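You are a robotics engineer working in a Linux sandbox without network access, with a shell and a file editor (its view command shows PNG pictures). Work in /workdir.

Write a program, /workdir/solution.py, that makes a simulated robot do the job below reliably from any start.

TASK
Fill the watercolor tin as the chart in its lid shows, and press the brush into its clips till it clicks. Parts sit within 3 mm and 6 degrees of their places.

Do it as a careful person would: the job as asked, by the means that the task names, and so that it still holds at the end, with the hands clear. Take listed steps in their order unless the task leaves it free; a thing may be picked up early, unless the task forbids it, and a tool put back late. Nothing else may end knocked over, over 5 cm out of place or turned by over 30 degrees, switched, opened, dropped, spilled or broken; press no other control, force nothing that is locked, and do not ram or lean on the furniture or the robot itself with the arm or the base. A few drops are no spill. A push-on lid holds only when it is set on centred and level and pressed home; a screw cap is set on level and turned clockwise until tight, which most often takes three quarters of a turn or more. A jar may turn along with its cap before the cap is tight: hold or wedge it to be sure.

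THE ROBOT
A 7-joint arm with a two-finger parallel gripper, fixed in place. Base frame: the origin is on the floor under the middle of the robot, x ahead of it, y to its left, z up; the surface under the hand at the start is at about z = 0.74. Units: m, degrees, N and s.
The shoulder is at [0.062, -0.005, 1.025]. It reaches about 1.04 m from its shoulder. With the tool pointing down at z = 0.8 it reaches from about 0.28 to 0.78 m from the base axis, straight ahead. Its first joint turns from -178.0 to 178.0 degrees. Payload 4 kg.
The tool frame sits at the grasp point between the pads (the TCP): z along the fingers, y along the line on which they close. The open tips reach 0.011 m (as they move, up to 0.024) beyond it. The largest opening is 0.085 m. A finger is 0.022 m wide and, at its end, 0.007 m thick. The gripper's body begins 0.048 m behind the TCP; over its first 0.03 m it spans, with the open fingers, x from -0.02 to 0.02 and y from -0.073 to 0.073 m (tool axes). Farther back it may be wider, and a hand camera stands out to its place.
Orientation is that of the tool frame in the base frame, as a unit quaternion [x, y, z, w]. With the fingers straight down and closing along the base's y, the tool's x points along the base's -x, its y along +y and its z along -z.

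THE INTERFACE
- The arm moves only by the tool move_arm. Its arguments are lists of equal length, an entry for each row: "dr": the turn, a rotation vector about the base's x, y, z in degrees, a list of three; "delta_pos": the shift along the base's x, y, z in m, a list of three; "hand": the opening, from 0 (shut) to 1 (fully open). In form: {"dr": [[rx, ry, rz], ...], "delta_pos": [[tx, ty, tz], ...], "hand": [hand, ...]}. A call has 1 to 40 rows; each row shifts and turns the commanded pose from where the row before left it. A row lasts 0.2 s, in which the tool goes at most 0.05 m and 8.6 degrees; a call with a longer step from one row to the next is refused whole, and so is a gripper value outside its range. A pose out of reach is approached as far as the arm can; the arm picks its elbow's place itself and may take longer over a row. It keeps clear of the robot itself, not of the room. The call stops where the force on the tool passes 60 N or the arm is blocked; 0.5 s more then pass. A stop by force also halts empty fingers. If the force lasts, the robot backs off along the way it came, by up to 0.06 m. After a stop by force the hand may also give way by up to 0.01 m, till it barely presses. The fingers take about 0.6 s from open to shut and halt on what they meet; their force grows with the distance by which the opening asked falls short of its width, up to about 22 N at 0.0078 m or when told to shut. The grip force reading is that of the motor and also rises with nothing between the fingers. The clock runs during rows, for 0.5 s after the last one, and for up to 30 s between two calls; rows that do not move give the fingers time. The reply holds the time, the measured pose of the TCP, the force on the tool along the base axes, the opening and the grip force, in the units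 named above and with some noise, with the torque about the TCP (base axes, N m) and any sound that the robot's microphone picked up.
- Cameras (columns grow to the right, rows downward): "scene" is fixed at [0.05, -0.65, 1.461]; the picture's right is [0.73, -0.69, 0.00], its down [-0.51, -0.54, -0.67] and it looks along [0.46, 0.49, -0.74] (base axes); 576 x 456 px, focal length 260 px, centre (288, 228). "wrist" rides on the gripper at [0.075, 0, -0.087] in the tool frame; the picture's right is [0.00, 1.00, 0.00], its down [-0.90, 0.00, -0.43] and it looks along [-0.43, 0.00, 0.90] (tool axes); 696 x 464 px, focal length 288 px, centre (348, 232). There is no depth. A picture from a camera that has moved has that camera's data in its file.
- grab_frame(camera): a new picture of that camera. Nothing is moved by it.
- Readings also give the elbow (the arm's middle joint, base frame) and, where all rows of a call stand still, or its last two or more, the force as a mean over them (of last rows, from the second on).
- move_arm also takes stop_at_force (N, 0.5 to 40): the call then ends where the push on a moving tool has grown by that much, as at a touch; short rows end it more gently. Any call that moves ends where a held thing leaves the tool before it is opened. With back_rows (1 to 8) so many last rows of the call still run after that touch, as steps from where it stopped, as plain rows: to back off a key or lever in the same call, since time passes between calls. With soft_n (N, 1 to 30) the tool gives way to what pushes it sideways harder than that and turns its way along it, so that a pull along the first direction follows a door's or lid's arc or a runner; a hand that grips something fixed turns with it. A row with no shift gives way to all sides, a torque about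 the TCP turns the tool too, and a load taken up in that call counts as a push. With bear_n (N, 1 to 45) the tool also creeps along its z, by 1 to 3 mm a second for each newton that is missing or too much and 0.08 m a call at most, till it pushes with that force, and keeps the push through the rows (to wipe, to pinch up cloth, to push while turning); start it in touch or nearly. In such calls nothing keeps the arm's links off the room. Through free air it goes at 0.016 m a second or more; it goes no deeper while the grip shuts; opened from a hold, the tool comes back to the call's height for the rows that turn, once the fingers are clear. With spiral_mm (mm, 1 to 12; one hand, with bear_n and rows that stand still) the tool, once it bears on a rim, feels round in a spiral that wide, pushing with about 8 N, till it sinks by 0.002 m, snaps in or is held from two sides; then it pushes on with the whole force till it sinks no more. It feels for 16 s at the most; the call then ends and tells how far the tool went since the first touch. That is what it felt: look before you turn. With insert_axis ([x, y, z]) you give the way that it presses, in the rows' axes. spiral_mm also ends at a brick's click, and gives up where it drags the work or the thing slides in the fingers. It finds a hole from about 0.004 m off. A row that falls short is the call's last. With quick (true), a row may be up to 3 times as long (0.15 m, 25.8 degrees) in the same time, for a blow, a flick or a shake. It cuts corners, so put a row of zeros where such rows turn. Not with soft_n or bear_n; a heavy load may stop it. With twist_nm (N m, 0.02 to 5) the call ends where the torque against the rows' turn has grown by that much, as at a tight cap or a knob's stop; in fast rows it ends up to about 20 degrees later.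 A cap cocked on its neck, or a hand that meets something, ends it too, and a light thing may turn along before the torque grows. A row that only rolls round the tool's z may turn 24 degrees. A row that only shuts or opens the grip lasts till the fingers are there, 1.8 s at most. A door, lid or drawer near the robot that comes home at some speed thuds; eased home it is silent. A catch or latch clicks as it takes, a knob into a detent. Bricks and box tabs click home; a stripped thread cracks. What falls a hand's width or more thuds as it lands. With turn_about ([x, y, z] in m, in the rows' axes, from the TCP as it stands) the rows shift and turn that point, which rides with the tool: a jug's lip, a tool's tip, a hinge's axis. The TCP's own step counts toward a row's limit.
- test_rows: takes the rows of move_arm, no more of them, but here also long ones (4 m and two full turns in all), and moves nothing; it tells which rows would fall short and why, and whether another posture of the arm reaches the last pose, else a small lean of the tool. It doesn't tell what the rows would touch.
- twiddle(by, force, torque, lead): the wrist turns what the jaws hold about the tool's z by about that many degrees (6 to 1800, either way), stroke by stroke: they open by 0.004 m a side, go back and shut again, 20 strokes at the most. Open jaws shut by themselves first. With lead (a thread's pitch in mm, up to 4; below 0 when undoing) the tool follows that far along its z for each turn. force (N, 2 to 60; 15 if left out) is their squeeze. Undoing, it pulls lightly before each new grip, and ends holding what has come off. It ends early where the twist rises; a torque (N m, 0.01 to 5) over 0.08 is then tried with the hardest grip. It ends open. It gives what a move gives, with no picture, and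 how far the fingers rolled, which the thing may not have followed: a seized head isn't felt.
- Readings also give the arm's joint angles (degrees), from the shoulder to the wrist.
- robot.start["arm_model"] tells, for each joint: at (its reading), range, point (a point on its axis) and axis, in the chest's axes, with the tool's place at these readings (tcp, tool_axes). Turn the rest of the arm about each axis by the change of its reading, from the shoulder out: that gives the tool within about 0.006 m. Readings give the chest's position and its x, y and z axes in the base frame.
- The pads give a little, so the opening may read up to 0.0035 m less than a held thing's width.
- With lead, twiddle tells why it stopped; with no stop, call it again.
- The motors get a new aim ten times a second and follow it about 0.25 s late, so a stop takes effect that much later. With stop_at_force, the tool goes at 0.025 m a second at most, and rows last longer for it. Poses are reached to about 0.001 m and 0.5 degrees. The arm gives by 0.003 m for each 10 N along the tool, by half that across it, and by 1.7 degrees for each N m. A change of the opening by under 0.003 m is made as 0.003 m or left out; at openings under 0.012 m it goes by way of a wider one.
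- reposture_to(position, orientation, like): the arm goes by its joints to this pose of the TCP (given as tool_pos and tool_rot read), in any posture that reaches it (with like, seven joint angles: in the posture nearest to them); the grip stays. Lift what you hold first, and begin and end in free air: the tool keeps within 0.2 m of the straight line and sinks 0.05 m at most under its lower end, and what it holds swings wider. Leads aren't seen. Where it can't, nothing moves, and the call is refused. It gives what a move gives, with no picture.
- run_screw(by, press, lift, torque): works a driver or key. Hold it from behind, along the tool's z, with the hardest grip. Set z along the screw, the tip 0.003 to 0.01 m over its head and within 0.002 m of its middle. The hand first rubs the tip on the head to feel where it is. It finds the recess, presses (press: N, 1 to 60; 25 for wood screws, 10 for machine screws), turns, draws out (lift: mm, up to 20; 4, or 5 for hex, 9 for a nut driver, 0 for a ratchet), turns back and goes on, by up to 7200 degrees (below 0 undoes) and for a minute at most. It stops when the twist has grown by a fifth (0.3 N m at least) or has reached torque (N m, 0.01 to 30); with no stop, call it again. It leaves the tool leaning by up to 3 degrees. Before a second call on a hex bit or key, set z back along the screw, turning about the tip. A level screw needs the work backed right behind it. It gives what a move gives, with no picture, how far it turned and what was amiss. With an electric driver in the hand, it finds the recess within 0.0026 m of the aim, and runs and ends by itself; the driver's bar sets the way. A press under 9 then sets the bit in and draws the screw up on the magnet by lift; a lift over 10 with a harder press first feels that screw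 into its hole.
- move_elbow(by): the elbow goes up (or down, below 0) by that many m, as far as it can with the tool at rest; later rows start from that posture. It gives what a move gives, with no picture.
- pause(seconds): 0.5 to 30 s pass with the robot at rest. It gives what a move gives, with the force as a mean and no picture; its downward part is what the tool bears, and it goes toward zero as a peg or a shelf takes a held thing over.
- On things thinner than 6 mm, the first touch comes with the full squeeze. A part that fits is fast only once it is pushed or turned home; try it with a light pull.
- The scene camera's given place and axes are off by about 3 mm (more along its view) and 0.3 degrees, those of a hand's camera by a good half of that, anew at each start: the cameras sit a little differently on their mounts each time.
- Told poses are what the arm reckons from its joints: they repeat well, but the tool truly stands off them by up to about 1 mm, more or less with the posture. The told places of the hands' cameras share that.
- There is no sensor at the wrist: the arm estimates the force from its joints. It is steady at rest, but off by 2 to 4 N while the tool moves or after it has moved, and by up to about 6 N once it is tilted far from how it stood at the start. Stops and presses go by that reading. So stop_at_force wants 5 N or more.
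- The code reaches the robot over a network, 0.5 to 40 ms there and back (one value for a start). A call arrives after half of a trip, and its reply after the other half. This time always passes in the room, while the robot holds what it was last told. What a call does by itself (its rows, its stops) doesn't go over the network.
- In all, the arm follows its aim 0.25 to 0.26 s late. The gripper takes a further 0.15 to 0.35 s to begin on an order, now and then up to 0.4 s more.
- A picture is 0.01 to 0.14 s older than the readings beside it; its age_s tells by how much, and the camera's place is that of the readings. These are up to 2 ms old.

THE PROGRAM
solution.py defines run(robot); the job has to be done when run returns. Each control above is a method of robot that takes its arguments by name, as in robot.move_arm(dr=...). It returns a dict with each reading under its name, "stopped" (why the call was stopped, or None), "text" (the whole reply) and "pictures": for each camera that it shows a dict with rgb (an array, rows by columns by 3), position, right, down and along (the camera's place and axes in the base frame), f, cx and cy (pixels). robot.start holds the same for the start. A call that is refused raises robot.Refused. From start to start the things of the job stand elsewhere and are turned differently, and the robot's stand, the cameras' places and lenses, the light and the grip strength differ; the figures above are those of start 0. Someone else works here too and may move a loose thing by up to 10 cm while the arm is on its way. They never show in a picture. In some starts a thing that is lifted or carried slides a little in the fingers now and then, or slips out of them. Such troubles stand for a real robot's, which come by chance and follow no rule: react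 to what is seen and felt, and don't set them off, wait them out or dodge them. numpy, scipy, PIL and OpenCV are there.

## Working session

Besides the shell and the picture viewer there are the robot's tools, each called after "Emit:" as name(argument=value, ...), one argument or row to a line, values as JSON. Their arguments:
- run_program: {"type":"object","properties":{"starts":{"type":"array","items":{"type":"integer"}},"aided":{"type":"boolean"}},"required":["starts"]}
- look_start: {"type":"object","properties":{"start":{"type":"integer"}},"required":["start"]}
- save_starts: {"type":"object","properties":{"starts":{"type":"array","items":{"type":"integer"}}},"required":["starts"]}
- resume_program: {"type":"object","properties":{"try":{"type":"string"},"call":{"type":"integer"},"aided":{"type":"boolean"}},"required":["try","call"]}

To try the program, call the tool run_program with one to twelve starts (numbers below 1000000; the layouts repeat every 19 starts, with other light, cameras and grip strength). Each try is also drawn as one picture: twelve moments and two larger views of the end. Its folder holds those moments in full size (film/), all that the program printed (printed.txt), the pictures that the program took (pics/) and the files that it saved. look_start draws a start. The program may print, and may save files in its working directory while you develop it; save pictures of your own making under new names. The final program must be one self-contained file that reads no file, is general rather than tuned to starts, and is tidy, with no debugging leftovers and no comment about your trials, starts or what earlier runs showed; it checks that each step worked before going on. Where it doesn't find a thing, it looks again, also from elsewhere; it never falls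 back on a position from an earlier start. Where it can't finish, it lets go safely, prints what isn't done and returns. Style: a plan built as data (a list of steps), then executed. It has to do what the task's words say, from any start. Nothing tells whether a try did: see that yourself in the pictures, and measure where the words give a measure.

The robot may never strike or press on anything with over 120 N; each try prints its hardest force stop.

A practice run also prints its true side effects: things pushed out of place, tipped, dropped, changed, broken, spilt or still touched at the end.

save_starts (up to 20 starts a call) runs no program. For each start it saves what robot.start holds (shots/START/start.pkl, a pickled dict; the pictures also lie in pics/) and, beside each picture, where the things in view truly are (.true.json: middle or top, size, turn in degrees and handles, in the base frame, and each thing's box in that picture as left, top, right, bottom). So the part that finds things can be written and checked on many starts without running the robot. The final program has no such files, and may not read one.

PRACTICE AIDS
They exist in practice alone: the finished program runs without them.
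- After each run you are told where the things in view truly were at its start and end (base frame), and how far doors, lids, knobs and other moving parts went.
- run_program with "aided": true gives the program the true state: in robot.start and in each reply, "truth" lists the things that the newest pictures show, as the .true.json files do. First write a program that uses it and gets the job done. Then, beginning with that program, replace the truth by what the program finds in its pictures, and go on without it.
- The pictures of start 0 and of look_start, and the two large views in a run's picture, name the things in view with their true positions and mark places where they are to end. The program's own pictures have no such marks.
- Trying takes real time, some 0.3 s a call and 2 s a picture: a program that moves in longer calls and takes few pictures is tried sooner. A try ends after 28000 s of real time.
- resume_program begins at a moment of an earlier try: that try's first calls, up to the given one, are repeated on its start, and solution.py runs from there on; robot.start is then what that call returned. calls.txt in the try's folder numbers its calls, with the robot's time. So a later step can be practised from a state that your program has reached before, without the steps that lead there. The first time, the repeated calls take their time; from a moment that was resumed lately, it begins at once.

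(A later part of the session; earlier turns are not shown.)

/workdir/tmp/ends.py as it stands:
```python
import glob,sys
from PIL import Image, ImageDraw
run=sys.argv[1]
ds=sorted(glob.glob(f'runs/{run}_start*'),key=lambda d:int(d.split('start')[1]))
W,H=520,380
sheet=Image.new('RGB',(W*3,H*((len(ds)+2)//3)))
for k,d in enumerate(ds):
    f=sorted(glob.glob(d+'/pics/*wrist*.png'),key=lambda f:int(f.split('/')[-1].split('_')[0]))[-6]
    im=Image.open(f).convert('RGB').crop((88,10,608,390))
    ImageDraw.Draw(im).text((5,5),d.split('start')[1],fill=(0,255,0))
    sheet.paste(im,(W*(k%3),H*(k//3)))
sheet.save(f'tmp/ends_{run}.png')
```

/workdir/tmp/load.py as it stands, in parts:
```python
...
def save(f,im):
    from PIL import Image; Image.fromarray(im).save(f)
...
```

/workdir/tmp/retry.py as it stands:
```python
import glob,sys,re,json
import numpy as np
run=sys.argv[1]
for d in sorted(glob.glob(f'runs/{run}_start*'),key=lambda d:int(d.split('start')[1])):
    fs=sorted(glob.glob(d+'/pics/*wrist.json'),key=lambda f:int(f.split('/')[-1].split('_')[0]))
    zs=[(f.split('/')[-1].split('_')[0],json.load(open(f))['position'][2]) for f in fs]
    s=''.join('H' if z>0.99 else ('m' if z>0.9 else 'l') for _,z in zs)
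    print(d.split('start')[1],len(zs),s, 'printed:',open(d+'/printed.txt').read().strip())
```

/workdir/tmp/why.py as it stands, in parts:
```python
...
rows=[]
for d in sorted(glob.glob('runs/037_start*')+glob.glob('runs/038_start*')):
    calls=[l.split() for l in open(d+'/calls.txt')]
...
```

Emit:
run_program(
  starts=[190002,190003,190004,190005,190007,190008,190009,190011,190014,190016],
)

```text
start 190002: the program ran to its end; ended at 547 s after 425 calls; force stops 0; side effects: none; picture: runs/040_start190002/film.png
truly, at the start (base frame, m): watercolor tin middle [0.597, 0.182, 0.75], turned -87.0 degrees; teal watercolor pan middle [0.596, 0.63, 0.747], turned -89.0 degrees; red watercolor pan middle [0.707, 0.675, 0.747], turned 58.0 degrees; black watercolor pan middle [0.463, 0.571, 0.747], turned -133.0 degrees; yellow watercolor pan middle [0.49, 0.374, 0.747], turned 49.0 degrees; pink watercolor pan middle [0.52, 0.445, 0.747], turned -134.0 degrees; brown watercolor pan middle [0.652, 0.372, 0.747], turned 165.0 degrees; green watercolor pan middle [0.37, 0.083, 0.747], turned 59.0 degrees; white watercolor pan middle [0.792, -0.197, 0.747], turned 61.0 degrees; purple watercolor pan middle [0.571, -0.146, 0.747], turned -65.0 degrees; orange watercolor pan middle [0.468, 0.102, 0.747], turned 95.0 degrees; grey watercolor pan middle [0.381, -0.074, 0.747], turned -137.0 degrees; blue watercolor pan middle [0.556, -0.056, 0.747], turned -160.0 degrees; small mixing cup middle [0.774, -0.017, 0.749], turned -145.0 degrees; yellow lifting sponge middle [0.68, 0.499, 0.749], turned -105.0 degrees; watercolor brush middle [0.723, -0.125, 0.754], turned -89.0 degrees
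truly, at the end (base frame, m): watercolor tin middle [0.597, 0.182, 0.75], turned -87.0 degrees; teal watercolor pan middle [0.551, 0.263, 0.753], turned -87.0 degrees; red watercolor pan middle [0.637, 0.197, 0.753], turned 93.0 degrees; black watercolor pan middle [0.559, 0.123, 0.753], turned -87.0 degrees; yellow watercolor pan middle [0.633, 0.267, 0.753], turned 93.0 degrees; pink watercolor pan middle [0.639, 0.162, 0.753], turned -87.0 degrees; brown watercolor pan middle [0.555, 0.193, 0.753], turned -87.0 degrees; green watercolor pan middle [0.553, 0.228, 0.753], turned 93.0 degrees; white watercolor pan middle [0.632, 0.302, 0.753], turned 93.0 degrees; purple watercolor pan middle [0.641, 0.127, 0.753], turned 93.0 degrees; orange watercolor pan middle [0.635, 0.232, 0.753], turned 93.0 degrees; grey watercolor pan middle [0.557, 0.157, 0.753], turned -87.0 degrees; blue watercolor pan middle [0.55, 0.297, 0.753], turned -87.0 degrees; small mixing cup middle [0.644, 0.074, 0.754], turned -52.0 degrees; yellow lifting sponge middle [0.562, 0.068, 0.754], turned -87.0 degrees; watercolor brush middle [0.595, 0.212, 0.757], turned -87.0 degrees

start 190003: the program ran to its end; ended at 498 s after 382 calls; force stops 0; side effects: none; picture: runs/040_start190003/film.png
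truly, at the start (base frame, m): watercolor tin middle [0.598, 0.038, 0.75], turned -82.0 degrees; teal watercolor pan middle [0.617, 0.526, 0.747], turned -139.0 degrees; red watercolor pan middle [0.63, 0.276, 0.747], turned 145.0 degrees; black watercolor pan middle [0.588, 0.335, 0.747], turned 88.0 degrees; yellow watercolor pan middle [0.423, 0.215, 0.747], turned -84.0 degrees; pink watercolor pan middle [0.623, 0.465, 0.747], turned -39.0 degrees; brown watercolor pan middle [0.545, 0.281, 0.747], turned -44.0 degrees; green watercolor pan middle [0.438, 0.026, 0.747], turned -29.0 degrees; white watercolor pan middle [0.647, -0.177, 0.747], turned 101.0 degrees; purple watercolor pan middle [0.893, -0.059, 0.747], turned -38.0 degrees; orange watercolor pan middle [0.636, -0.295, 0.747], turned 120.0 degrees; grey watercolor pan middle [0.457, -0.06, 0.747], turned -81.0 degrees; blue watercolor pan middle [0.554, -0.386, 0.747], turned 49.0 degrees; small mixing cup middle [0.517, -0.285, 0.749], turned -81.0 degrees; yellow lifting sponge middle [0.484, 0.4, 0.749], turned 36.0 degrees; watercolor brush middle [0.729, -0.297, 0.754], turned -78.0 degrees
truly, at the end (base frame, m): watercolor tin middle [0.597, 0.038, 0.75], turned -81.0 degrees; teal watercolor pan middle [0.545, 0.114, 0.753], turned -82.0 degrees; red watercolor pan middle [0.636, 0.057, 0.753], turned 99.0 degrees; black watercolor pan middle [0.566, -0.025, 0.753], turned -82.0 degrees; yellow watercolor pan middle [0.626, 0.126, 0.753], turned -82.0 degrees; pink watercolor pan middle [0.642, 0.022, 0.753], turned -82.0 degrees; brown watercolor pan middle [0.555, 0.045, 0.753], turned -81.0 degrees; green watercolor pan middle [0.55, 0.079, 0.753], turned 99.0 degrees; white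 watercolor pan middle [0.62, 0.161, 0.753], turned -81.0 degrees; purple watercolor pan middle [0.647, -0.013, 0.753], turned -81.0 degrees; orange watercolor pan middle [0.631, 0.092, 0.753], turned -82.0 degrees; grey watercolor pan middle [0.56, 0.01, 0.753], turned -81.0 degrees; blue watercolor pan middle [0.539, 0.148, 0.753], turned 98.0 degrees; small mixing cup middle [0.654, -0.066, 0.754], turned -132.0 degrees; yellow lifting sponge middle [0.573, -0.078, 0.754], turned -81.0 degrees; watercolor brush middle [0.593, 0.068, 0.757], turned -82.0 degrees

start 190004: the program ran to its end; ended at 598 s after 457 calls; force stops 0; side effects: none; picture: runs/040_start190004/film.png
truly, at the start (base frame, m): watercolor tin middle [0.61, 0.247, 0.75], turned -88.0 degrees; teal watercolor pan middle [0.698, 0.599, 0.747], turned 180.0 degrees; red watercolor pan middle [0.521, 0.508, 0.747], turned -33.0 degrees; black watercolor pan middle [0.402, 0.357, 0.747], turned -28.0 degrees; pink watercolor pan middle [0.439, 0.253, 0.747], turned -90.0 degrees; brown watercolor pan middle [0.585, 0.468, 0.747], turned 115.0 degrees; green watercolor pan middle [0.414, 0.173, 0.747], turned -19.0 degrees; white watercolor pan middle [0.811, 0.093, 0.747], turned -81.0 degrees; purple watercolor pan middle [0.497, -0.153, 0.747], turned -120.0 degrees; orange watercolor pan middle [0.463, 0.093, 0.747], turned -65.0 degrees; grey watercolor pan middle [0.572, -0.042, 0.747], turned 78.0 degrees; blue watercolor pan middle [0.616, -0.259, 0.747], turned 126.0 degrees; small mixing cup middle [0.561, 0.022, 0.749], turned 24.0 degrees; yellow lifting sponge middle [0.628, 0.705, 0.749], turned -100.0 degrees; watercolor brush middle [0.763, -0.051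, 0.754], turned -120.0 degrees; watercolor tin lid middle [0.756, 0.252, 0.743], turned to 180.0 degrees (shut 0.0, open 180.0)
truly, at the end (base frame, m): watercolor tin middle [0.609, 0.247, 0.75], turned -88.0 degrees; teal watercolor pan middle [0.566, 0.328, 0.753], turned -88.0 degrees; red watercolor pan middle [0.65, 0.261, 0.753], turned 91.0 degrees; black watercolor pan middle [0.57, 0.189, 0.753], turned 92.0 degrees; yellow watercolor pan middle [0.648, 0.332, 0.753], turned -88.0 degrees; pink watercolor pan middle [0.651, 0.227, 0.753], turned -88.0 degrees; brown watercolor pan middle [0.568, 0.259, 0.753], turned 92.0 degrees; green watercolor pan middle [0.567, 0.294, 0.753], turned 92.0 degrees; white watercolor pan middle [0.647, 0.366, 0.753], turned 91.0 degrees; purple watercolor pan middle [0.652, 0.192, 0.753], turned -88.0 degrees; orange watercolor pan middle [0.649, 0.297, 0.753], turned 92.0 degrees; grey watercolor pan middle [0.569, 0.224, 0.753], turned 91.0 degrees; blue watercolor pan middle [0.564, 0.363, 0.753], turned -88.0 degrees; small mixing cup middle [0.653, 0.138, 0.754], turned 116.0 degrees; yellow lifting sponge middle [0.572, 0.134, 0.754], turned -89.0 degrees; watercolor brush middle [0.608, 0.277, 0.757], turned -88.0 degrees
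truly, parts that move: watercolor tin lid turns from 0 (shut) to 180 (open) degrees: 180 at the start, 180 to 180 on the way, 180 at the end

start 190005: the program ran to its end; ended at 508 s after 389 calls; force stops 0; side effects: none; picture: runs/040_start190005/film.png
truly, at the start (base frame, m): watercolor tin middle [0.498, 0.068, 0.75], turned 93.0 degrees; teal watercolor pan middle [0.729, 0.143, 0.747], turned 161.0 degrees; red watercolor pan middle [0.691, 0.322, 0.747], turned 121.0 degrees; black watercolor pan middle [0.635, 0.439, 0.747], turned 61.0 degrees; yellow watercolor pan middle [0.577, 0.287, 0.747], turned -91.0 degrees; pink watercolor pan middle [0.425, 0.35, 0.747], turned -114.0 degrees; brown watercolor pan middle [0.529, 0.551, 0.747], turned 80.0 degrees; green watercolor pan middle [0.774, -0.013, 0.747], turned 97.0 degrees; white watercolor pan middle [0.611, -0.294, 0.747], turned -120.0 degrees; purple watercolor pan middle [0.548, -0.118, 0.747], turned 67.0 degrees; orange watercolor pan middle [0.584, -0.354, 0.747], turned 112.0 degrees; grey watercolor pan middle [0.847, -0.152, 0.747], turned 130.0 degrees; blue watercolor pan middle [0.621, -0.096, 0.747], turned 69.0 degrees; small mixing cup middle [0.492, -0.22, 0.749], turned -67.0 degrees; yellow lifting sponge middle [0.484, 0.329, 0.749], turned -97.0 degrees; watercolor brush middle [0.71, -0.265, 0.754], turned -81.0 degrees
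truly, at the end (base frame, m): watercolor tin middle [0.498, 0.068, 0.75], turned 93.0 degrees; teal watercolor pan middle [0.543, -0.013, 0.753], turned 93.0 degrees; red watercolor pan middle [0.457, 0.053, 0.753], turned -87.0 degrees; black watercolor pan middle [0.535, 0.128, 0.753], turned 94.0 degrees; yellow watercolor pan middle [0.461, -0.017, 0.753], turned 93.0 degrees; pink watercolor pan middle [0.456, 0.088, 0.753], turned -87.0 degrees; brown watercolor pan middle [0.539, 0.058, 0.753], turned 93.0 degrees; green watercolor pan middle [0.541, 0.022, 0.753], turned -87.0 degrees; white watercolor pan middle [0.463, -0.052, 0.753], turned 93.0 degrees; purple watercolor pan middle [0.453, 0.123, 0.753], turned 93.0 degrees; orange watercolor pan middle [0.459, 0.018, 0.753], turned -87.0 degrees; grey watercolor pan middle [0.538, 0.093, 0.753], turned -87.0 degrees; blue watercolor pan middle [0.545, -0.047, 0.753], turned -87.0 degrees; small mixing cup middle [0.451, 0.177, 0.754], turned 59.0 degrees; yellow lifting sponge middle [0.533, 0.182, 0.754], turned -87.0 degrees; watercolor brush middle [0.499, 0.038, 0.757], turned 93.0 degrees

start 190007: the program ran to its end; ended at 522 s after 415 calls; force stops 0; side effects: none; picture: runs/040_start190007/film.png
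truly, at the start (base frame, m): watercolor tin middle [0.587, 0.114, 0.75], turned -172.0 degrees; teal watercolor pan middle [0.596, 0.256, 0.747], turned 106.0 degrees; red watercolor pan middle [0.428, 0.263, 0.747], turned -36.0 degrees; black watercolor pan middle [0.64, 0.411, 0.747], turned 148.0 degrees; yellow watercolor pan middle [0.817, 0.174, 0.747], turned 106.0 degrees; pink watercolor pan middle [0.689, 0.264, 0.747], turned -38.0 degrees; brown watercolor pan middle [0.558, 0.354, 0.747], turned -30.0 degrees; green watercolor pan middle [0.528, -0.243, 0.747], turned 13.0 degrees; white watercolor pan middle [0.91, -0.206, 0.747], turned 4.0 degrees; purple watercolor pan middle [0.61, -0.278, 0.747], turned 88.0 degrees; orange watercolor pan middle [0.625, -0.167, 0.747], turned 85.0 degrees; grey watercolor pan middle [0.78, -0.355, 0.747], turned -137.0 degrees; blue watercolor pan middle [0.612, -0.229, 0.747], turned -84.0 degrees; small mixing cup middle [0.818, -0.026, 0.749], turned -60.0 degrees; yellow lifting sponge middle [0.641, 0.329, 0.749], turned 130.0 degrees; watercolor brush middle [0.755, -0.2, 0.754], turned -76.0 degrees
truly, at the end (base frame, m): watercolor tin middle [0.587, 0.113, 0.75], turned -172.0 degrees; teal watercolor pan middle [0.664, 0.165, 0.753], turned 8.0 degrees; red watercolor pan middle [0.606, 0.074, 0.753], turned 8.0 degrees; black watercolor pan middle [0.525, 0.146, 0.753], turned -172.0 degrees; yellow watercolor pan middle [0.675, 0.084, 0.753], turned -172.0 degrees; pink watercolor pan middle [0.571, 0.07, 0.753], turned 8.0 degrees; brown watercolor pan middle [0.594, 0.156, 0.753], turned 8.0 degrees; green watercolor pan middle [0.629, 0.161, 0.753], turned 8.0 degrees; white watercolor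 pan middle [0.709, 0.09, 0.753], turned 9.0 degrees; purple watercolor pan middle [0.536, 0.065, 0.753], turned -172.0 degrees; orange watercolor pan middle [0.64, 0.079, 0.753], turned -172.0 degrees; grey watercolor pan middle [0.559, 0.151, 0.753], turned -172.0 degrees; blue watercolor pan middle [0.698, 0.171, 0.753], turned 8.0 degrees; small mixing cup middle [0.482, 0.057, 0.754], turned -52.0 degrees; yellow lifting sponge middle [0.471, 0.138, 0.754], turned -172.0 degrees; watercolor brush middle [0.617, 0.117, 0.757], turned -172.0 degrees

start 190008: the program ran to its end; ended at 495 s after 384 calls; force stops 0; side effects: none; picture: runs/040_start190008/film.png
truly, at the start (base frame, m): watercolor tin middle [0.631, 0.09, 0.75], turned -101.0 degrees; teal watercolor pan middle [0.566, 0.335, 0.747], turned -88.0 degrees; red watercolor pan middle [0.488, 0.184, 0.747], turned -33.0 degrees; black watercolor pan middle [0.682, 0.301, 0.747], turned -46.0 degrees; yellow watercolor pan middle [0.352, 0.367, 0.747], turned -145.0 degrees; pink watercolor pan middle [0.626, 0.426, 0.747], turned 143.0 degrees; brown watercolor pan middle [0.49, 0.252, 0.747], turned -162.0 degrees; green watercolor pan middle [0.656, -0.102, 0.747], turned 80.0 degrees; white watercolor pan middle [0.464, -0.332, 0.747], turned -119.0 degrees; purple watercolor pan middle [0.45, -0.125, 0.747], turned 139.0 degrees; orange watercolor pan middle [0.605, -0.32, 0.747], turned -139.0 degrees; grey watercolor pan middle [0.518, -0.433, 0.747], turned -22.0 degrees; blue watercolor pan middle [0.578, -0.235, 0.747], turned 47.0 degrees; small mixing cup middle [0.529, -0.137, 0.749], turned 113.0 degrees; yellow lifting sponge middle [0.556, 0.532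, 0.749], turned 147.0 degrees; watercolor brush middle [0.704, -0.245, 0.754], turned -75.0 degrees
truly, at the end (base frame, m): watercolor tin middle [0.631, 0.09, 0.75], turned -101.0 degrees; teal watercolor pan middle [0.606, 0.18, 0.753], turned -101.0 degrees; red watercolor pan middle [0.674, 0.096, 0.753], turned 79.0 degrees; black watercolor pan middle [0.58, 0.042, 0.753], turned 79.0 degrees; yellow watercolor pan middle [0.687, 0.164, 0.753], turned -101.0 degrees; pink watercolor pan middle [0.667, 0.061, 0.753], turned -101.0 degrees; brown watercolor pan middle [0.593, 0.111, 0.753], turned -101.0 degrees; green watercolor pan middle [0.6, 0.145, 0.753], turned 79.0 degrees; white watercolor pan middle [0.694, 0.198, 0.753], turned 79.0 degrees; purple watercolor pan middle [0.661, 0.027, 0.753], turned -101.0 degrees; orange watercolor pan middle [0.681, 0.13, 0.753], turned -101.0 degrees; grey watercolor pan middle [0.586, 0.076, 0.753], turned 79.0 degrees; blue watercolor pan middle [0.613, 0.214, 0.753], turned 79.0 degrees; small mixing cup middle [0.651, -0.026, 0.754], turned -153.0 degrees; yellow lifting sponge middle [0.57, -0.011, 0.754], turned -101.0 degrees; watercolor brush middle [0.637, 0.12, 0.757], turned -101.0 degrees
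truly, parts that move: watercolor tin lid turns from 0 (shut) to 180 (open) degrees: 180 at the start, 180 to 180 on the way, 180 at the end

start 190009: the program ran to its end; ended at 555 s after 431 calls; force stops 0; side effects: none; picture: runs/040_start190009/film.png
truly, at the start (base frame, m): watercolor tin middle [0.597, 0.169, 0.75], turned -90.0 degrees; teal watercolor pan middle [0.721, 0.336, 0.747], turned -164.0 degrees; red watercolor pan middle [0.471, 0.142, 0.747], turned 80.0 degrees; black watercolor pan middle [0.622, 0.382, 0.747], turned -113.0 degrees; yellow watercolor pan middle [0.389, 0.451, 0.747], turned 6.0 degrees; pink watercolor pan middle [0.413, 0.377, 0.747], turned 24.0 degrees; brown watercolor pan middle [0.478, 0.47, 0.747], turned 162.0 degrees; green watercolor pan middle [0.731, -0.299, 0.747], turned 63.0 degrees; white watercolor pan middle [0.554, -0.133, 0.747], turned 78.0 degrees; purple watercolor pan middle [0.936, 0.005, 0.747], turned -169.0 degrees; orange watercolor pan middle [0.379, 0.022, 0.747], turned 96.0 degrees; grey watercolor pan middle [0.62, -0.036, 0.747], turned -117.0 degrees; blue watercolor pan middle [0.61, -0.178, 0.747], turned -179.0 degrees; small mixing cup middle [0.458, -0.232, 0.749], turned 133.0 degrees; yellow lifting sponge middle [0.677, 0.654, 0.749], turned -59.0 degrees; watercolor brush middle [0.725, -0.124, 0.754], turned -87.0 degrees
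truly, at the end (base frame, m): watercolor tin middle [0.597, 0.169, 0.75], turned -90.0 degrees; teal watercolor pan middle [0.556, 0.251, 0.753], turned -90.0 degrees; red watercolor pan middle [0.638, 0.182, 0.753], turned 90.0 degrees; black watercolor pan middle [0.556, 0.112, 0.753], turned -90.0 degrees; yellow watercolor pan middle [0.639, 0.252, 0.753], turned 90.0 degrees; pink watercolor pan middle [0.638, 0.146, 0.753], turned 90.0 degrees; brown watercolor pan middle [0.556, 0.182, 0.753], turned -90.0 degrees; green watercolor pan middle [0.557, 0.217, 0.753], turned 90.0 degrees; white watercolor pan middle [0.638, 0.286, 0.753], turned -90.0 degrees; purple watercolor pan middle [0.638, 0.112, 0.753], turned -90.0 degrees; orange watercolor pan middle [0.638, 0.216, 0.753], turned -90.0 degrees; grey watercolor pan middle [0.556, 0.147, 0.753], turned -90.0 degrees; blue watercolor pan middle [0.556, 0.287, 0.753], turned -90.0 degrees; small mixing cup middle [0.638, 0.057, 0.754], turned -108.0 degrees; yellow lifting sponge middle [0.555, 0.057, 0.754], turned -90.0 degrees; watercolor brush middle [0.597, 0.199, 0.757], turned -90.0 degrees

start 190011: the program ran to its end; ended at 550 s after 426 calls; force stops 0; side effects: none; picture: runs/040_start190011/film.png
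truly, at the start (base frame, m): watercolor tin middle [0.464, 0.05, 0.75], turned -9.0 degrees; teal watercolor pan middle [0.432, 0.4, 0.747], turned 29.0 degrees; red watercolor pan middle [0.662, -0.023, 0.747], turned 32.0 degrees; black watercolor pan middle [0.525, 0.523, 0.747], turned -97.0 degrees; yellow watercolor pan middle [0.53, 0.36, 0.747], turned -57.0 degrees; pink watercolor pan middle [0.689, 0.543, 0.747], turned 49.0 degrees; brown watercolor pan middle [0.66, 0.413, 0.747], turned 58.0 degrees; green watercolor pan middle [0.515, -0.132, 0.747], turned 93.0 degrees; white watercolor pan middle [0.726, 0.139, 0.747], turned -144.0 degrees; purple watercolor pan middle [0.609, -0.159, 0.747], turned -17.0 degrees; orange watercolor pan middle [0.655, -0.341, 0.747], turned 58.0 degrees; grey watercolor pan middle [0.555, -0.219, 0.747], turned -10.0 degrees; blue watercolor pan middle [0.48, -0.496, 0.747], turned 76.0 degrees; small mixing cup middle [0.769, -0.386, 0.749], turned -73.0 degrees; yellow lifting sponge middle [0.395, 0.334, 0.749], turned 131.0 degrees; watercolor brush middle [0.689, -0.208, 0.754], turned -102.0 degrees
truly, at the end (base frame, m): watercolor tin middle [0.464, 0.05, 0.75], turned -9.0 degrees; teal watercolor pan middle [0.376, 0.022, 0.753], turned -9.0 degrees; red watercolor pan middle [0.458, 0.092, 0.753], turned -9.0 degrees; black watercolor pan middle [0.514, 0.0, 0.753], turned 171.0 degrees; yellow watercolor pan middle [0.389, 0.103, 0.753], turned 171.0 degrees; pink watercolor pan middle [0.493, 0.087, 0.753], turned -9.0 degrees; brown watercolor pan middle [0.445, 0.011, 0.753], turned -9.0 degrees; green watercolor pan middle [0.411, 0.017, 0.753], turned 171.0 degrees; white watercolor pan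 middle [0.354, 0.109, 0.753], turned 171.0 degrees; purple watercolor pan middle [0.527, 0.081, 0.753], turned -9.0 degrees; orange watercolor pan middle [0.424, 0.097, 0.753], turned -9.0 degrees; grey watercolor pan middle [0.48, 0.005, 0.753], turned -9.0 degrees; blue watercolor pan middle [0.342, 0.027, 0.753], turned 171.0 degrees; small mixing cup middle [0.58, 0.073, 0.754], turned -58.0 degrees; yellow lifting sponge middle [0.567, -0.009, 0.754], turned -9.0 degrees; watercolor brush middle [0.435, 0.054, 0.757], turned -9.0 degrees

start 190014: the program ran to its end; ended at 571 s after 433 calls; force stops 0; side effects: none; picture: runs/040_start190014/film.png
truly, at the start (base frame, m): watercolor tin middle [0.585, 0.2, 0.75], turned -90.0 degrees; teal watercolor pan middle [0.694, 0.462, 0.747], turned 176.0 degrees; red watercolor pan middle [0.571, 0.598, 0.747], turned 49.0 degrees; black watercolor pan middle [0.531, 0.477, 0.747], turned 30.0 degrees; yellow watercolor pan middle [0.713, 0.557, 0.747], turned 145.0 degrees; pink watercolor pan middle [0.479, 0.345, 0.747], turned 4.0 degrees; brown watercolor pan middle [0.419, 0.331, 0.747], turned 146.0 degrees; green watercolor pan middle [0.469, 0.097, 0.747], turned 30.0 degrees; white watercolor pan middle [0.566, -0.225, 0.747], turned -27.0 degrees; purple watercolor pan middle [0.49, -0.006, 0.747], turned -112.0 degrees; orange watercolor pan middle [0.747, -0.016, 0.747], turned 99.0 degrees; grey watercolor pan middle [0.597, -0.146, 0.747], turned 12.0 degrees; blue watercolor pan middle [0.438, -0.096, 0.747], turned 143.0 degrees; small mixing cup middle [0.512, -0.097, 0.749], turned 14.0 degrees; yellow lifting sponge middle [0.659, 0.638, 0.749], turned -98.0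 degrees; watercolor brush middle [0.724, -0.15, 0.754], turned -96.0 degrees
truly, at the end (base frame, m): watercolor tin middle [0.585, 0.2, 0.75], turned -90.0 degrees; teal watercolor pan middle [0.544, 0.283, 0.753], turned -90.0 degrees; red watercolor pan middle [0.626, 0.213, 0.753], turned 90.0 degrees; black watercolor pan middle [0.544, 0.143, 0.753], turned 90.0 degrees; yellow watercolor pan middle [0.626, 0.283, 0.753], turned -90.0 degrees; pink watercolor pan middle [0.626, 0.178, 0.753], turned 90.0 degrees; brown watercolor pan middle [0.544, 0.213, 0.753], turned -90.0 degrees; green watercolor pan middle [0.544, 0.248, 0.753], turned 90.0 degrees; white watercolor pan middle [0.626, 0.318, 0.753], turned 90.0 degrees; purple watercolor pan middle [0.626, 0.143, 0.753], turned -90.0 degrees; orange watercolor pan middle [0.626, 0.248, 0.753], turned -91.0 degrees; grey watercolor pan middle [0.544, 0.178, 0.753], turned 90.0 degrees; blue watercolor pan middle [0.544, 0.318, 0.753], turned -90.0 degrees; small mixing cup middle [0.626, 0.09, 0.754], turned 119.0 degrees; yellow lifting sponge middle [0.543, 0.089, 0.754], turned -90.0 degrees; watercolor brush middle [0.585, 0.23, 0.757], turned -90.0 degrees

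start 190016: the program ran to its end; ended at 554 s after 422 calls; force stops 0; side effects: none; picture: runs/040_start190016/film.png
truly, at the start (base frame, m): watercolor tin middle [0.563, 0.079, 0.75], turned 111.0 degrees; teal watercolor pan middle [0.356, 0.268, 0.747], turned 174.0 degrees; red watercolor pan middle [0.463, 0.402, 0.747], turned -78.0 degrees; black watercolor pan middle [0.611, 0.358, 0.747], turned 110.0 degrees; yellow watercolor pan middle [0.638, 0.301, 0.747], turned -86.0 degrees; pink watercolor pan middle [0.659, 0.567, 0.747], turned -59.0 degrees; brown watercolor pan middle [0.529, 0.42, 0.747], turned 167.0 degrees; green watercolor pan middle [0.619, -0.237, 0.747], turned -76.0 degrees; white watercolor pan middle [0.722, -0.066, 0.747], turned 82.0 degrees; purple watercolor pan middle [0.501, -0.223, 0.747], turned 67.0 degrees; orange watercolor pan middle [0.636, -0.396, 0.747], turned 24.0 degrees; grey watercolor pan middle [0.537, -0.321, 0.747], turned 69.0 degrees; blue watercolor pan middle [0.627, -0.136, 0.747], turned 115.0 degrees; small mixing cup middle [0.838, -0.075, 0.749], turned -11.0 degrees; yellow lifting sponge middle [0.745, 0.092, 0.749], turned -14.0 degrees; watercolor brush middle [0.699, -0.224, 0.754], turned -88.0 degrees
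truly, at the end (base frame, m): watercolor tin middle [0.563, 0.079, 0.75], turned 111.0 degrees; teal watercolor pan middle [0.63, 0.016, 0.753], turned 111.0 degrees; red watercolor pan middle [0.529, 0.052, 0.753], turned 111.0 degrees; black watercolor pan middle [0.58, 0.146, 0.753], turned -69.0 degrees; yellow watercolor pan middle [0.554, -0.014, 0.753], turned 111.0 degrees; pink watercolor pan middle [0.517, 0.084, 0.753], turned 111.0 degrees; brown watercolor pan middle [0.606, 0.081, 0.753], turned 111.0 degrees; green watercolor pan middle [0.618, 0.049, 0.753], turned -69.0 degrees; white watercolor pan middle [0.566, -0.046, 0.753], turned -69.0 degrees; purple watercolor pan middle [0.504, 0.117, 0.753], turned 111.0 degrees; orange watercolor pan middle [0.541, 0.019, 0.753], turned -69.0 degrees; grey watercolor pan middle [0.594, 0.114, 0.753], turned 111.0 degrees; blue watercolor pan middle [0.643, -0.017, 0.753], turned 111.0 degrees; small mixing cup middle [0.484, 0.168, 0.754], turned 99.0 degrees; yellow lifting sponge middle [0.562, 0.196, 0.754], turned 110.0 degrees; watercolor brush middle [0.573, 0.051, 0.758], turned 111.0 degrees
```

```bash
cd /workdir; python3 tmp/retry.py 039; python3 tmp/retry.py 040; python3 tmp/ends.py 040
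sed -i "s#glob.glob('runs/037_start\*')+glob.glob('runs/038_start\*')#glob.glob('runs/039_start*')+glob.glob('runs/040_start*')#" tmp/why.py; python3 tmp/why.py | sed -E "s/'(mm[0-9]+|l-away)@[0-9]+',? ?//g"
cat > tmp/meas2.py <<'E'
import numpy as np
D={
190002:(597,182,-87,[632,302,633,267,635,232,637,197,639,162,641,127,550,297,551,263,553,228,555,193,557,157,559,123,644,74,562,68,595,212]),
190003:(597,38,-81,[620,161,626,126,631,92,636,57,642,22,647,-13,539,148,545,114,550,79,555,45,560,10,566,-25,654,-66,573,-78,593,68]),
190004:(609,247,-88,[647,366,648,332,649,297,650,261,651,227,652,192,564,363,566,328,567,294,568,259,569,224,570,189,653,138,572,134,608,277]),
190005:(498,68,93,[463,-52,461,-17,459,18,457,53,456,88,453,123,545,-47,543,-13,541,22,539,58,538,93,535,128,451,177,533,182,499,38]),
190007:(587,113,-172,[709,90,675,84,640,79,606,74,571,70,536,65,698,171,664,165,629,161,594,156,559,151,525,146,482,57,471,138,617,117]),
190008:(631,90,-101,[694,198,687,164,681,130,674,96,667,61,661,27,613,214,606,180,600,145,593,111,586,76,580,42,651,-26,570,-11,637,120]),
190009:(597,169,-90,[638,286,639,252,638,216,638,182,638,146,638,112,556,287,556,251,557,217,556,182,556,147,556,112,638,57,555,57,597,199]),
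190011:(464,50,-9,[354,109,389,103,424,97,458,92,493,87,527,81,342,27,376,22,411,17,445,11,480,5,514,0,580,73,567,-9,435,54]),
190014:(585,200,-90,[626,318,626,283,626,248,626,213,626,178,626,143,544,318,544,283,544,248,544,213,544,178,544,143,626,90,543,89,585,230]),
190016:(563,79,111,[566,-46,554,-14,541,19,529,52,517,84,504,117,643,-17,630,16,618,49,606,81,594,114,580,146,484,168,562,196,573,51]),
}
P=np.array([(-118+35*k,y) for y in (41,-41) for k in range(6)]+[(111,41),(111,-41),(-30,0)],float)
for s,(x,y,a,l) in D.items():
    a=np.radians(a);R=np.array([[np.cos(a),-np.sin(a)],[np.sin(a),np.cos(a)]])
    print(s,'worst %.1f mm'%np.linalg.norm((np.reshape(l,(-1,2))-(x,y))@R-P,axis=1).max())
E
python3 tmp/meas2.py; md5sum solution.py
python3 -c "
from PIL import Image
for f in ('ends_040','why'):
    im=Image.open(f'tmp/{f}.png'); im.resize((int(im.width*.65),int(im.height*.65))).save(f'tmp/{f}_s.png')"
```

```text
48 90 HHHHHHHHHHHHHHmlmmmmmlmmmlmmmlmmmlmmmlmmmlmmmlmmmmmlmmmlmmmlmmmlmmmlmmmHmlmmHHHHHHmlHHHHHH printed: 
56 90 HHHHHHHHHHHHHHmlmmmlmmmlmmmlmlmmmlmmmmmlmmmmmmmlmmmlmmmlmmmlmmmlmmmlmlmmmlmmHHHHHHmlHHHHHH printed: 
190002 95 HHHHHHHHHHHHHHmmmlmmmlmmmlmmmmmlmmmlmmmHmlmmmlmmmmmlmmmlmmmlmmmlmmmlmmmmmllmmmlmmHHHHHHmlHHHHHH printed: 
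190003 88 HHHHHHHHHHHHHHmlmmmlmmmlmmmlmmmlmlmmmmmlmmmlmmmmmmmlmmmlmmmlmmmlmmmlmmmlmmHHHHHHmlHHHHHH printed: 
190004 102 HHHHHHHHHHHHHHmmmlmmmmmlmmmlmmmlmmmlmmmHmlmmmlmmmHmmmlmmmlmmmlmmmlmmmlmmHHHHHHmmmlmmmlmmHHHHHHmlHHHHHH printed: 
190005 88 HHHHHHHHHHHHHHmlmmmlmmmlmmmlmlmmmlmmmlmmmlmmmmmmmlmmmlmmmmmlmmmlmmmlmmmlmmHHHHHHmlHHHHHH printed: 
190007 92 HHHHHHHHHHHHHHmmmlmmmmmlmmmllmmmlmmmlmmmlmmmlmmmlmmmlmmmlmmmmmlmmmlmmmlmmmmmmHHHHHHmmlHHHHHH printed: 
190008 88 HHHHHHHHHHHHHHmlmmmlmmmlmmmlmmmHmlmmmlmmmlmmmlmmmlmmmlmmmlmmmlmmmlmlmmmlmmHHHHHHmlHHHHHH printed: 
190009 92 HHHHHHHHHHHHHHmlmmmlmmmlmmmlmmmlmmmmmlmmmlmmmlmlmmmlmlmmmlmmmlmmmlmmmmmlmmmlmmHHHHHHmlHHHHHH printed: 
190011 93 HHHHHHHHHHHHHHmlmlmmmlmmmlmmmlmmmmmlmmmlmmmHmlmmmllmmmlmmmmmmmlmmmlmmmlmmmmmlmmHHHHHHmlHHHHHH printed: 
190014 94 HHHHHHHHHHHHHHmlmmmmmlmmmlmmmmmlmmmHmlmmmlmmmlmmmmmlmmmlmmmlmmmlmmmlmmmmmlmmmlmmHHHHHHmlHHHHHH printed: 
190016 93 HHHHHHHHHHHHHHmlmmmlmmmHmmmlmmmlmmmmmlmmmlmmmlmmmlmmmlmmmlmmmlmmmlmmmlmmmmmlmmHHHHHHmmlHHHHHH printed: 
48 ['H after 8 moves (pic 371)', ]
56 []
190002 ['H after 11 moves (pic 191)', 'll@379', ]
190003 []
190004 ['H after 12 moves (pic 206)', 'H after 9 moves (pic 262)', ]
190005 []
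190007 ['ll@133', ]
190008 ['H after 9 moves (pic 136)', ]
190009 []
190011 ['H after 8 moves (pic 228)', 'll@266', ]
190014 ['H after 9 moves (pic 181)', ]
190016 ['H after 13 moves (pic 102)', ]
190002 worst 1.0 mm
190003 worst 1.5 mm
190004 worst 1.2 mm
190005 worst 1.3 mm
190007 worst 1.3 mm
190008 worst 1.2 mm
190009 worst 1.4 mm
190011 worst 1.4 mm
190014 worst 1.0 mm
190016 worst 1.4 mm
feafbd3797819eb7ca9d806c85344b3d  solution.py
```

View /workdir/tmp/ends_040_s.png

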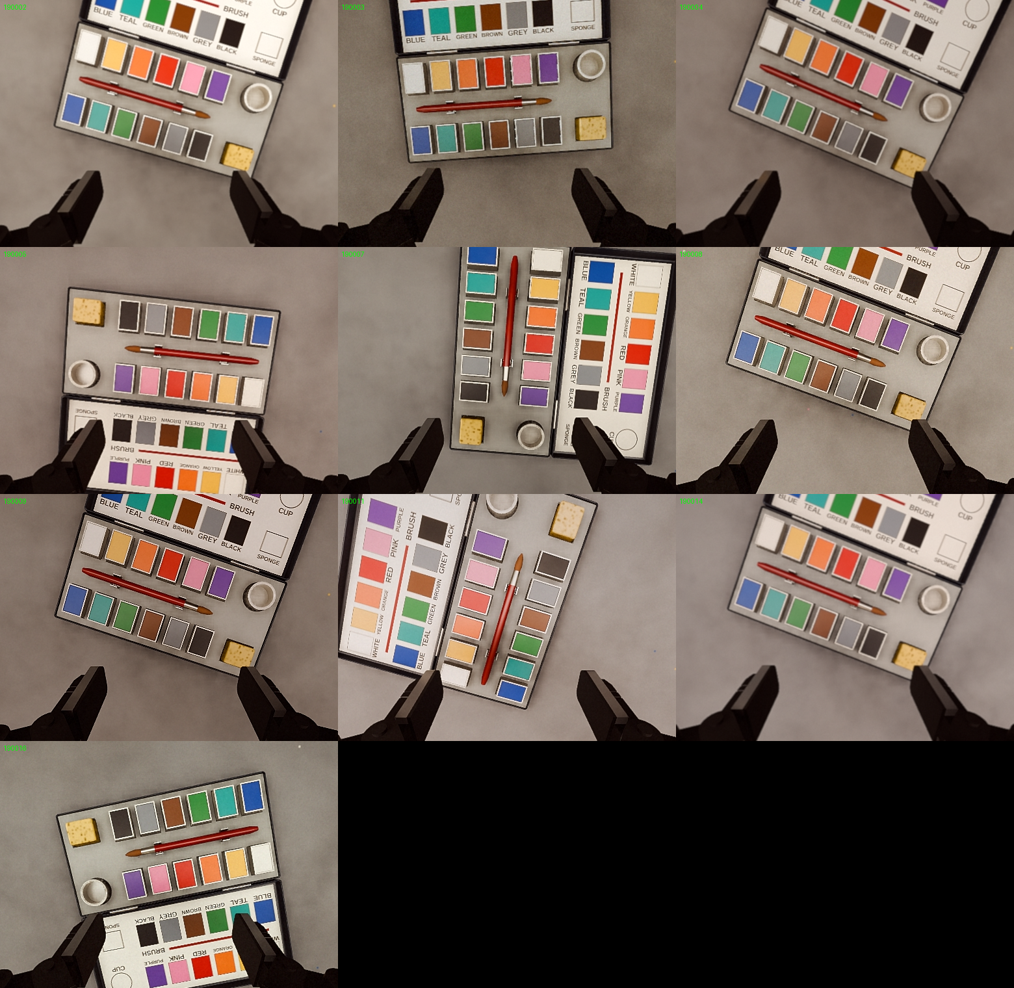

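```bash
cd /workdir; md5sum solution.py runs/040_start190016/solution.py; python3 - <<'E'
import glob,json
from PIL import Image, ImageDraw
d='runs/040_start190004'
fs=sorted(glob.glob(d+'/pics/*wrist.png'),key=lambda f:int(f.split('/')[-1].split('_')[0]))
sel=[fs[k] for k in (68,69,70,71,72,78,79,80,81)]
W,H=400,267
sheet=Image.new('RGB',(W*3,H*3))
for k,f in enumerate(sel):
    im=Image.open(f).convert('RGB').resize((W,H)); ImageDraw.Draw(im).text((5,5),f[-13:-10],fill=(0,255,0)); sheet.paste(im,(W*(k%3),H*(k//3)))
sheet.save('tmp/s190004.png')
E
```

```text
feafbd3797819eb7ca9d806c85344b3d  solution.py
feafbd3797819eb7ca9d806c85344b3d  runs/040_start190016/solution.py
```

View /workdir/tmp/why_s.png

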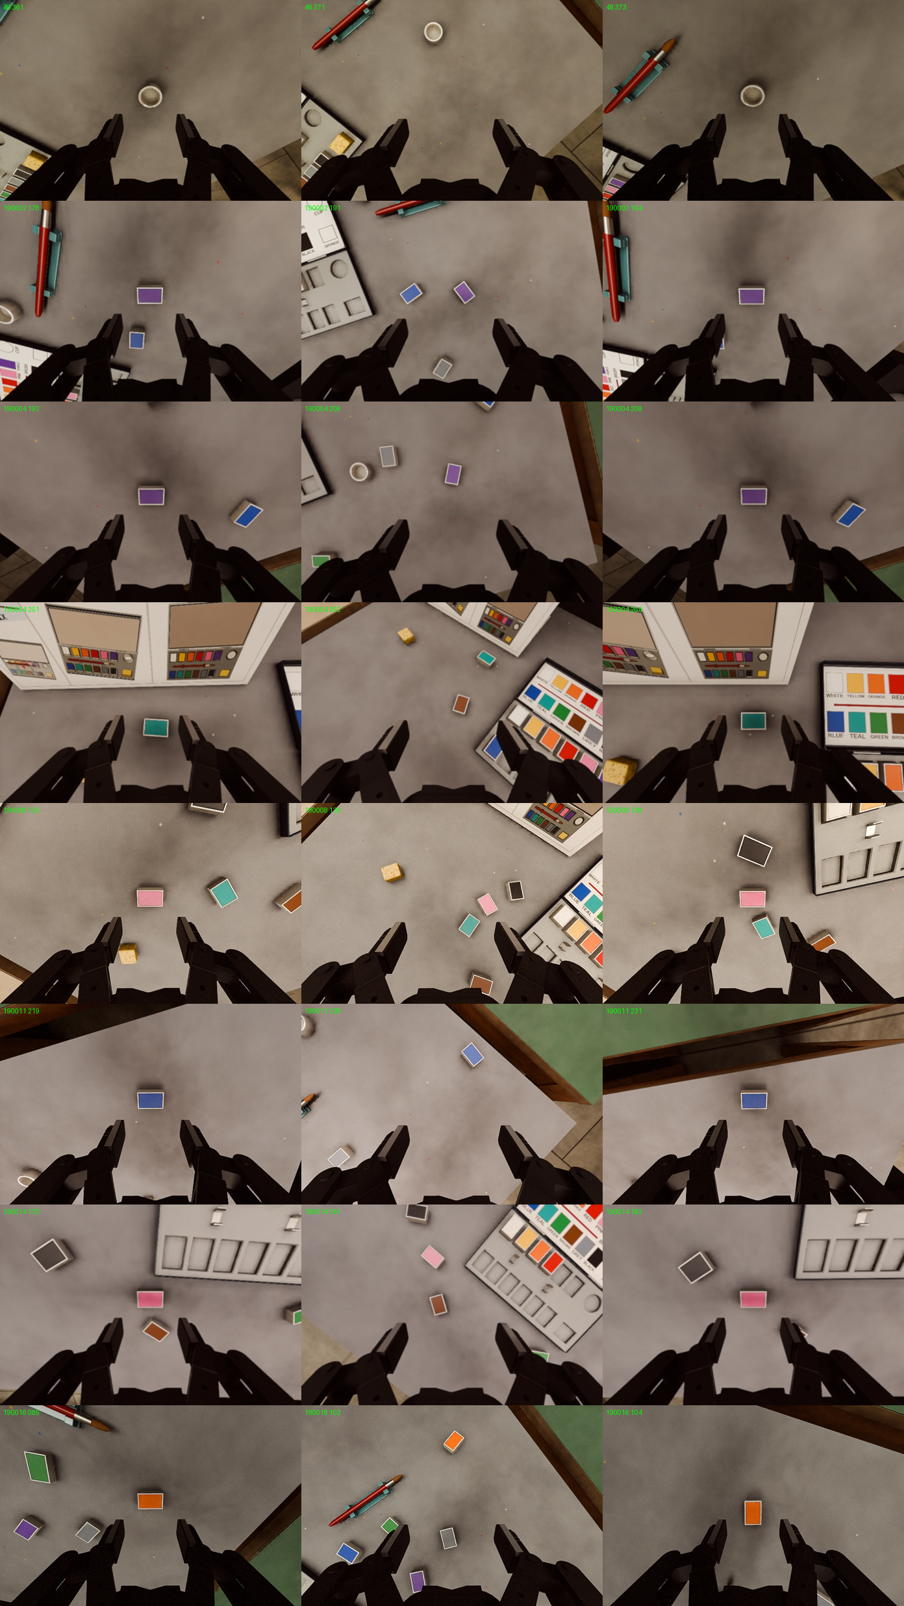

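View /workdir/tmp/s190004.png

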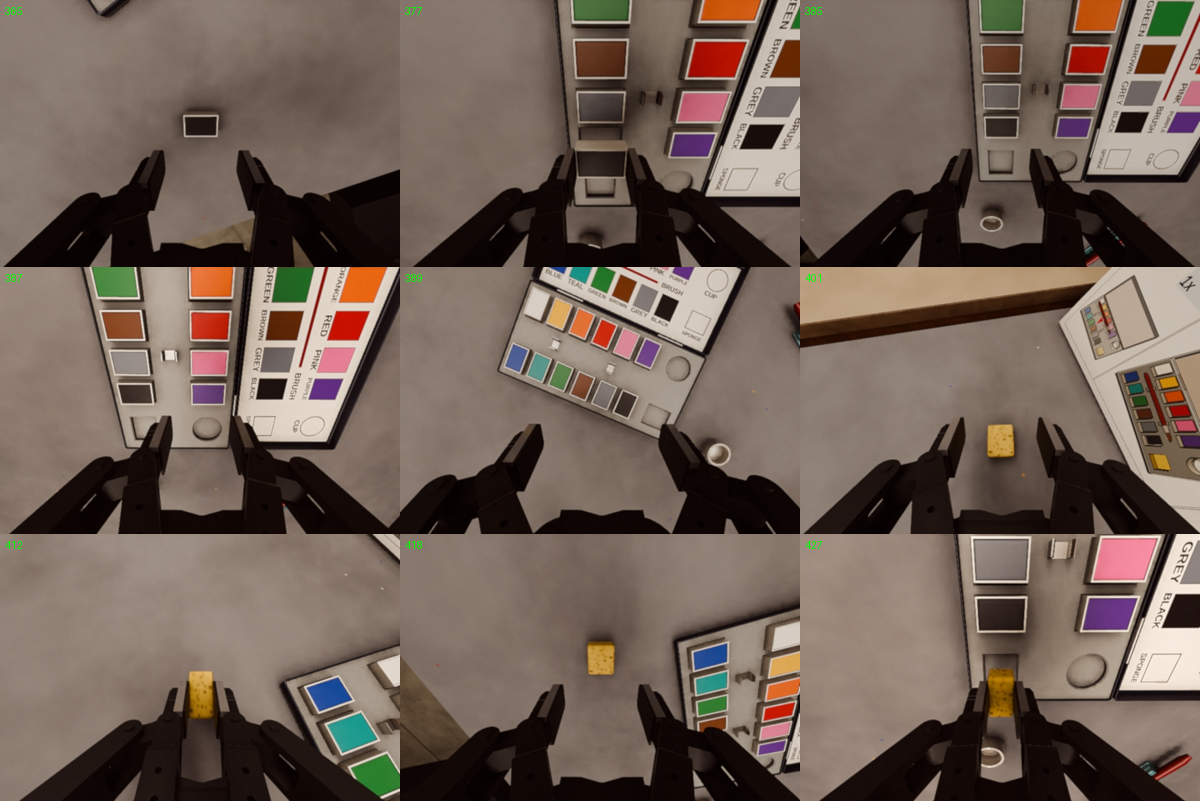

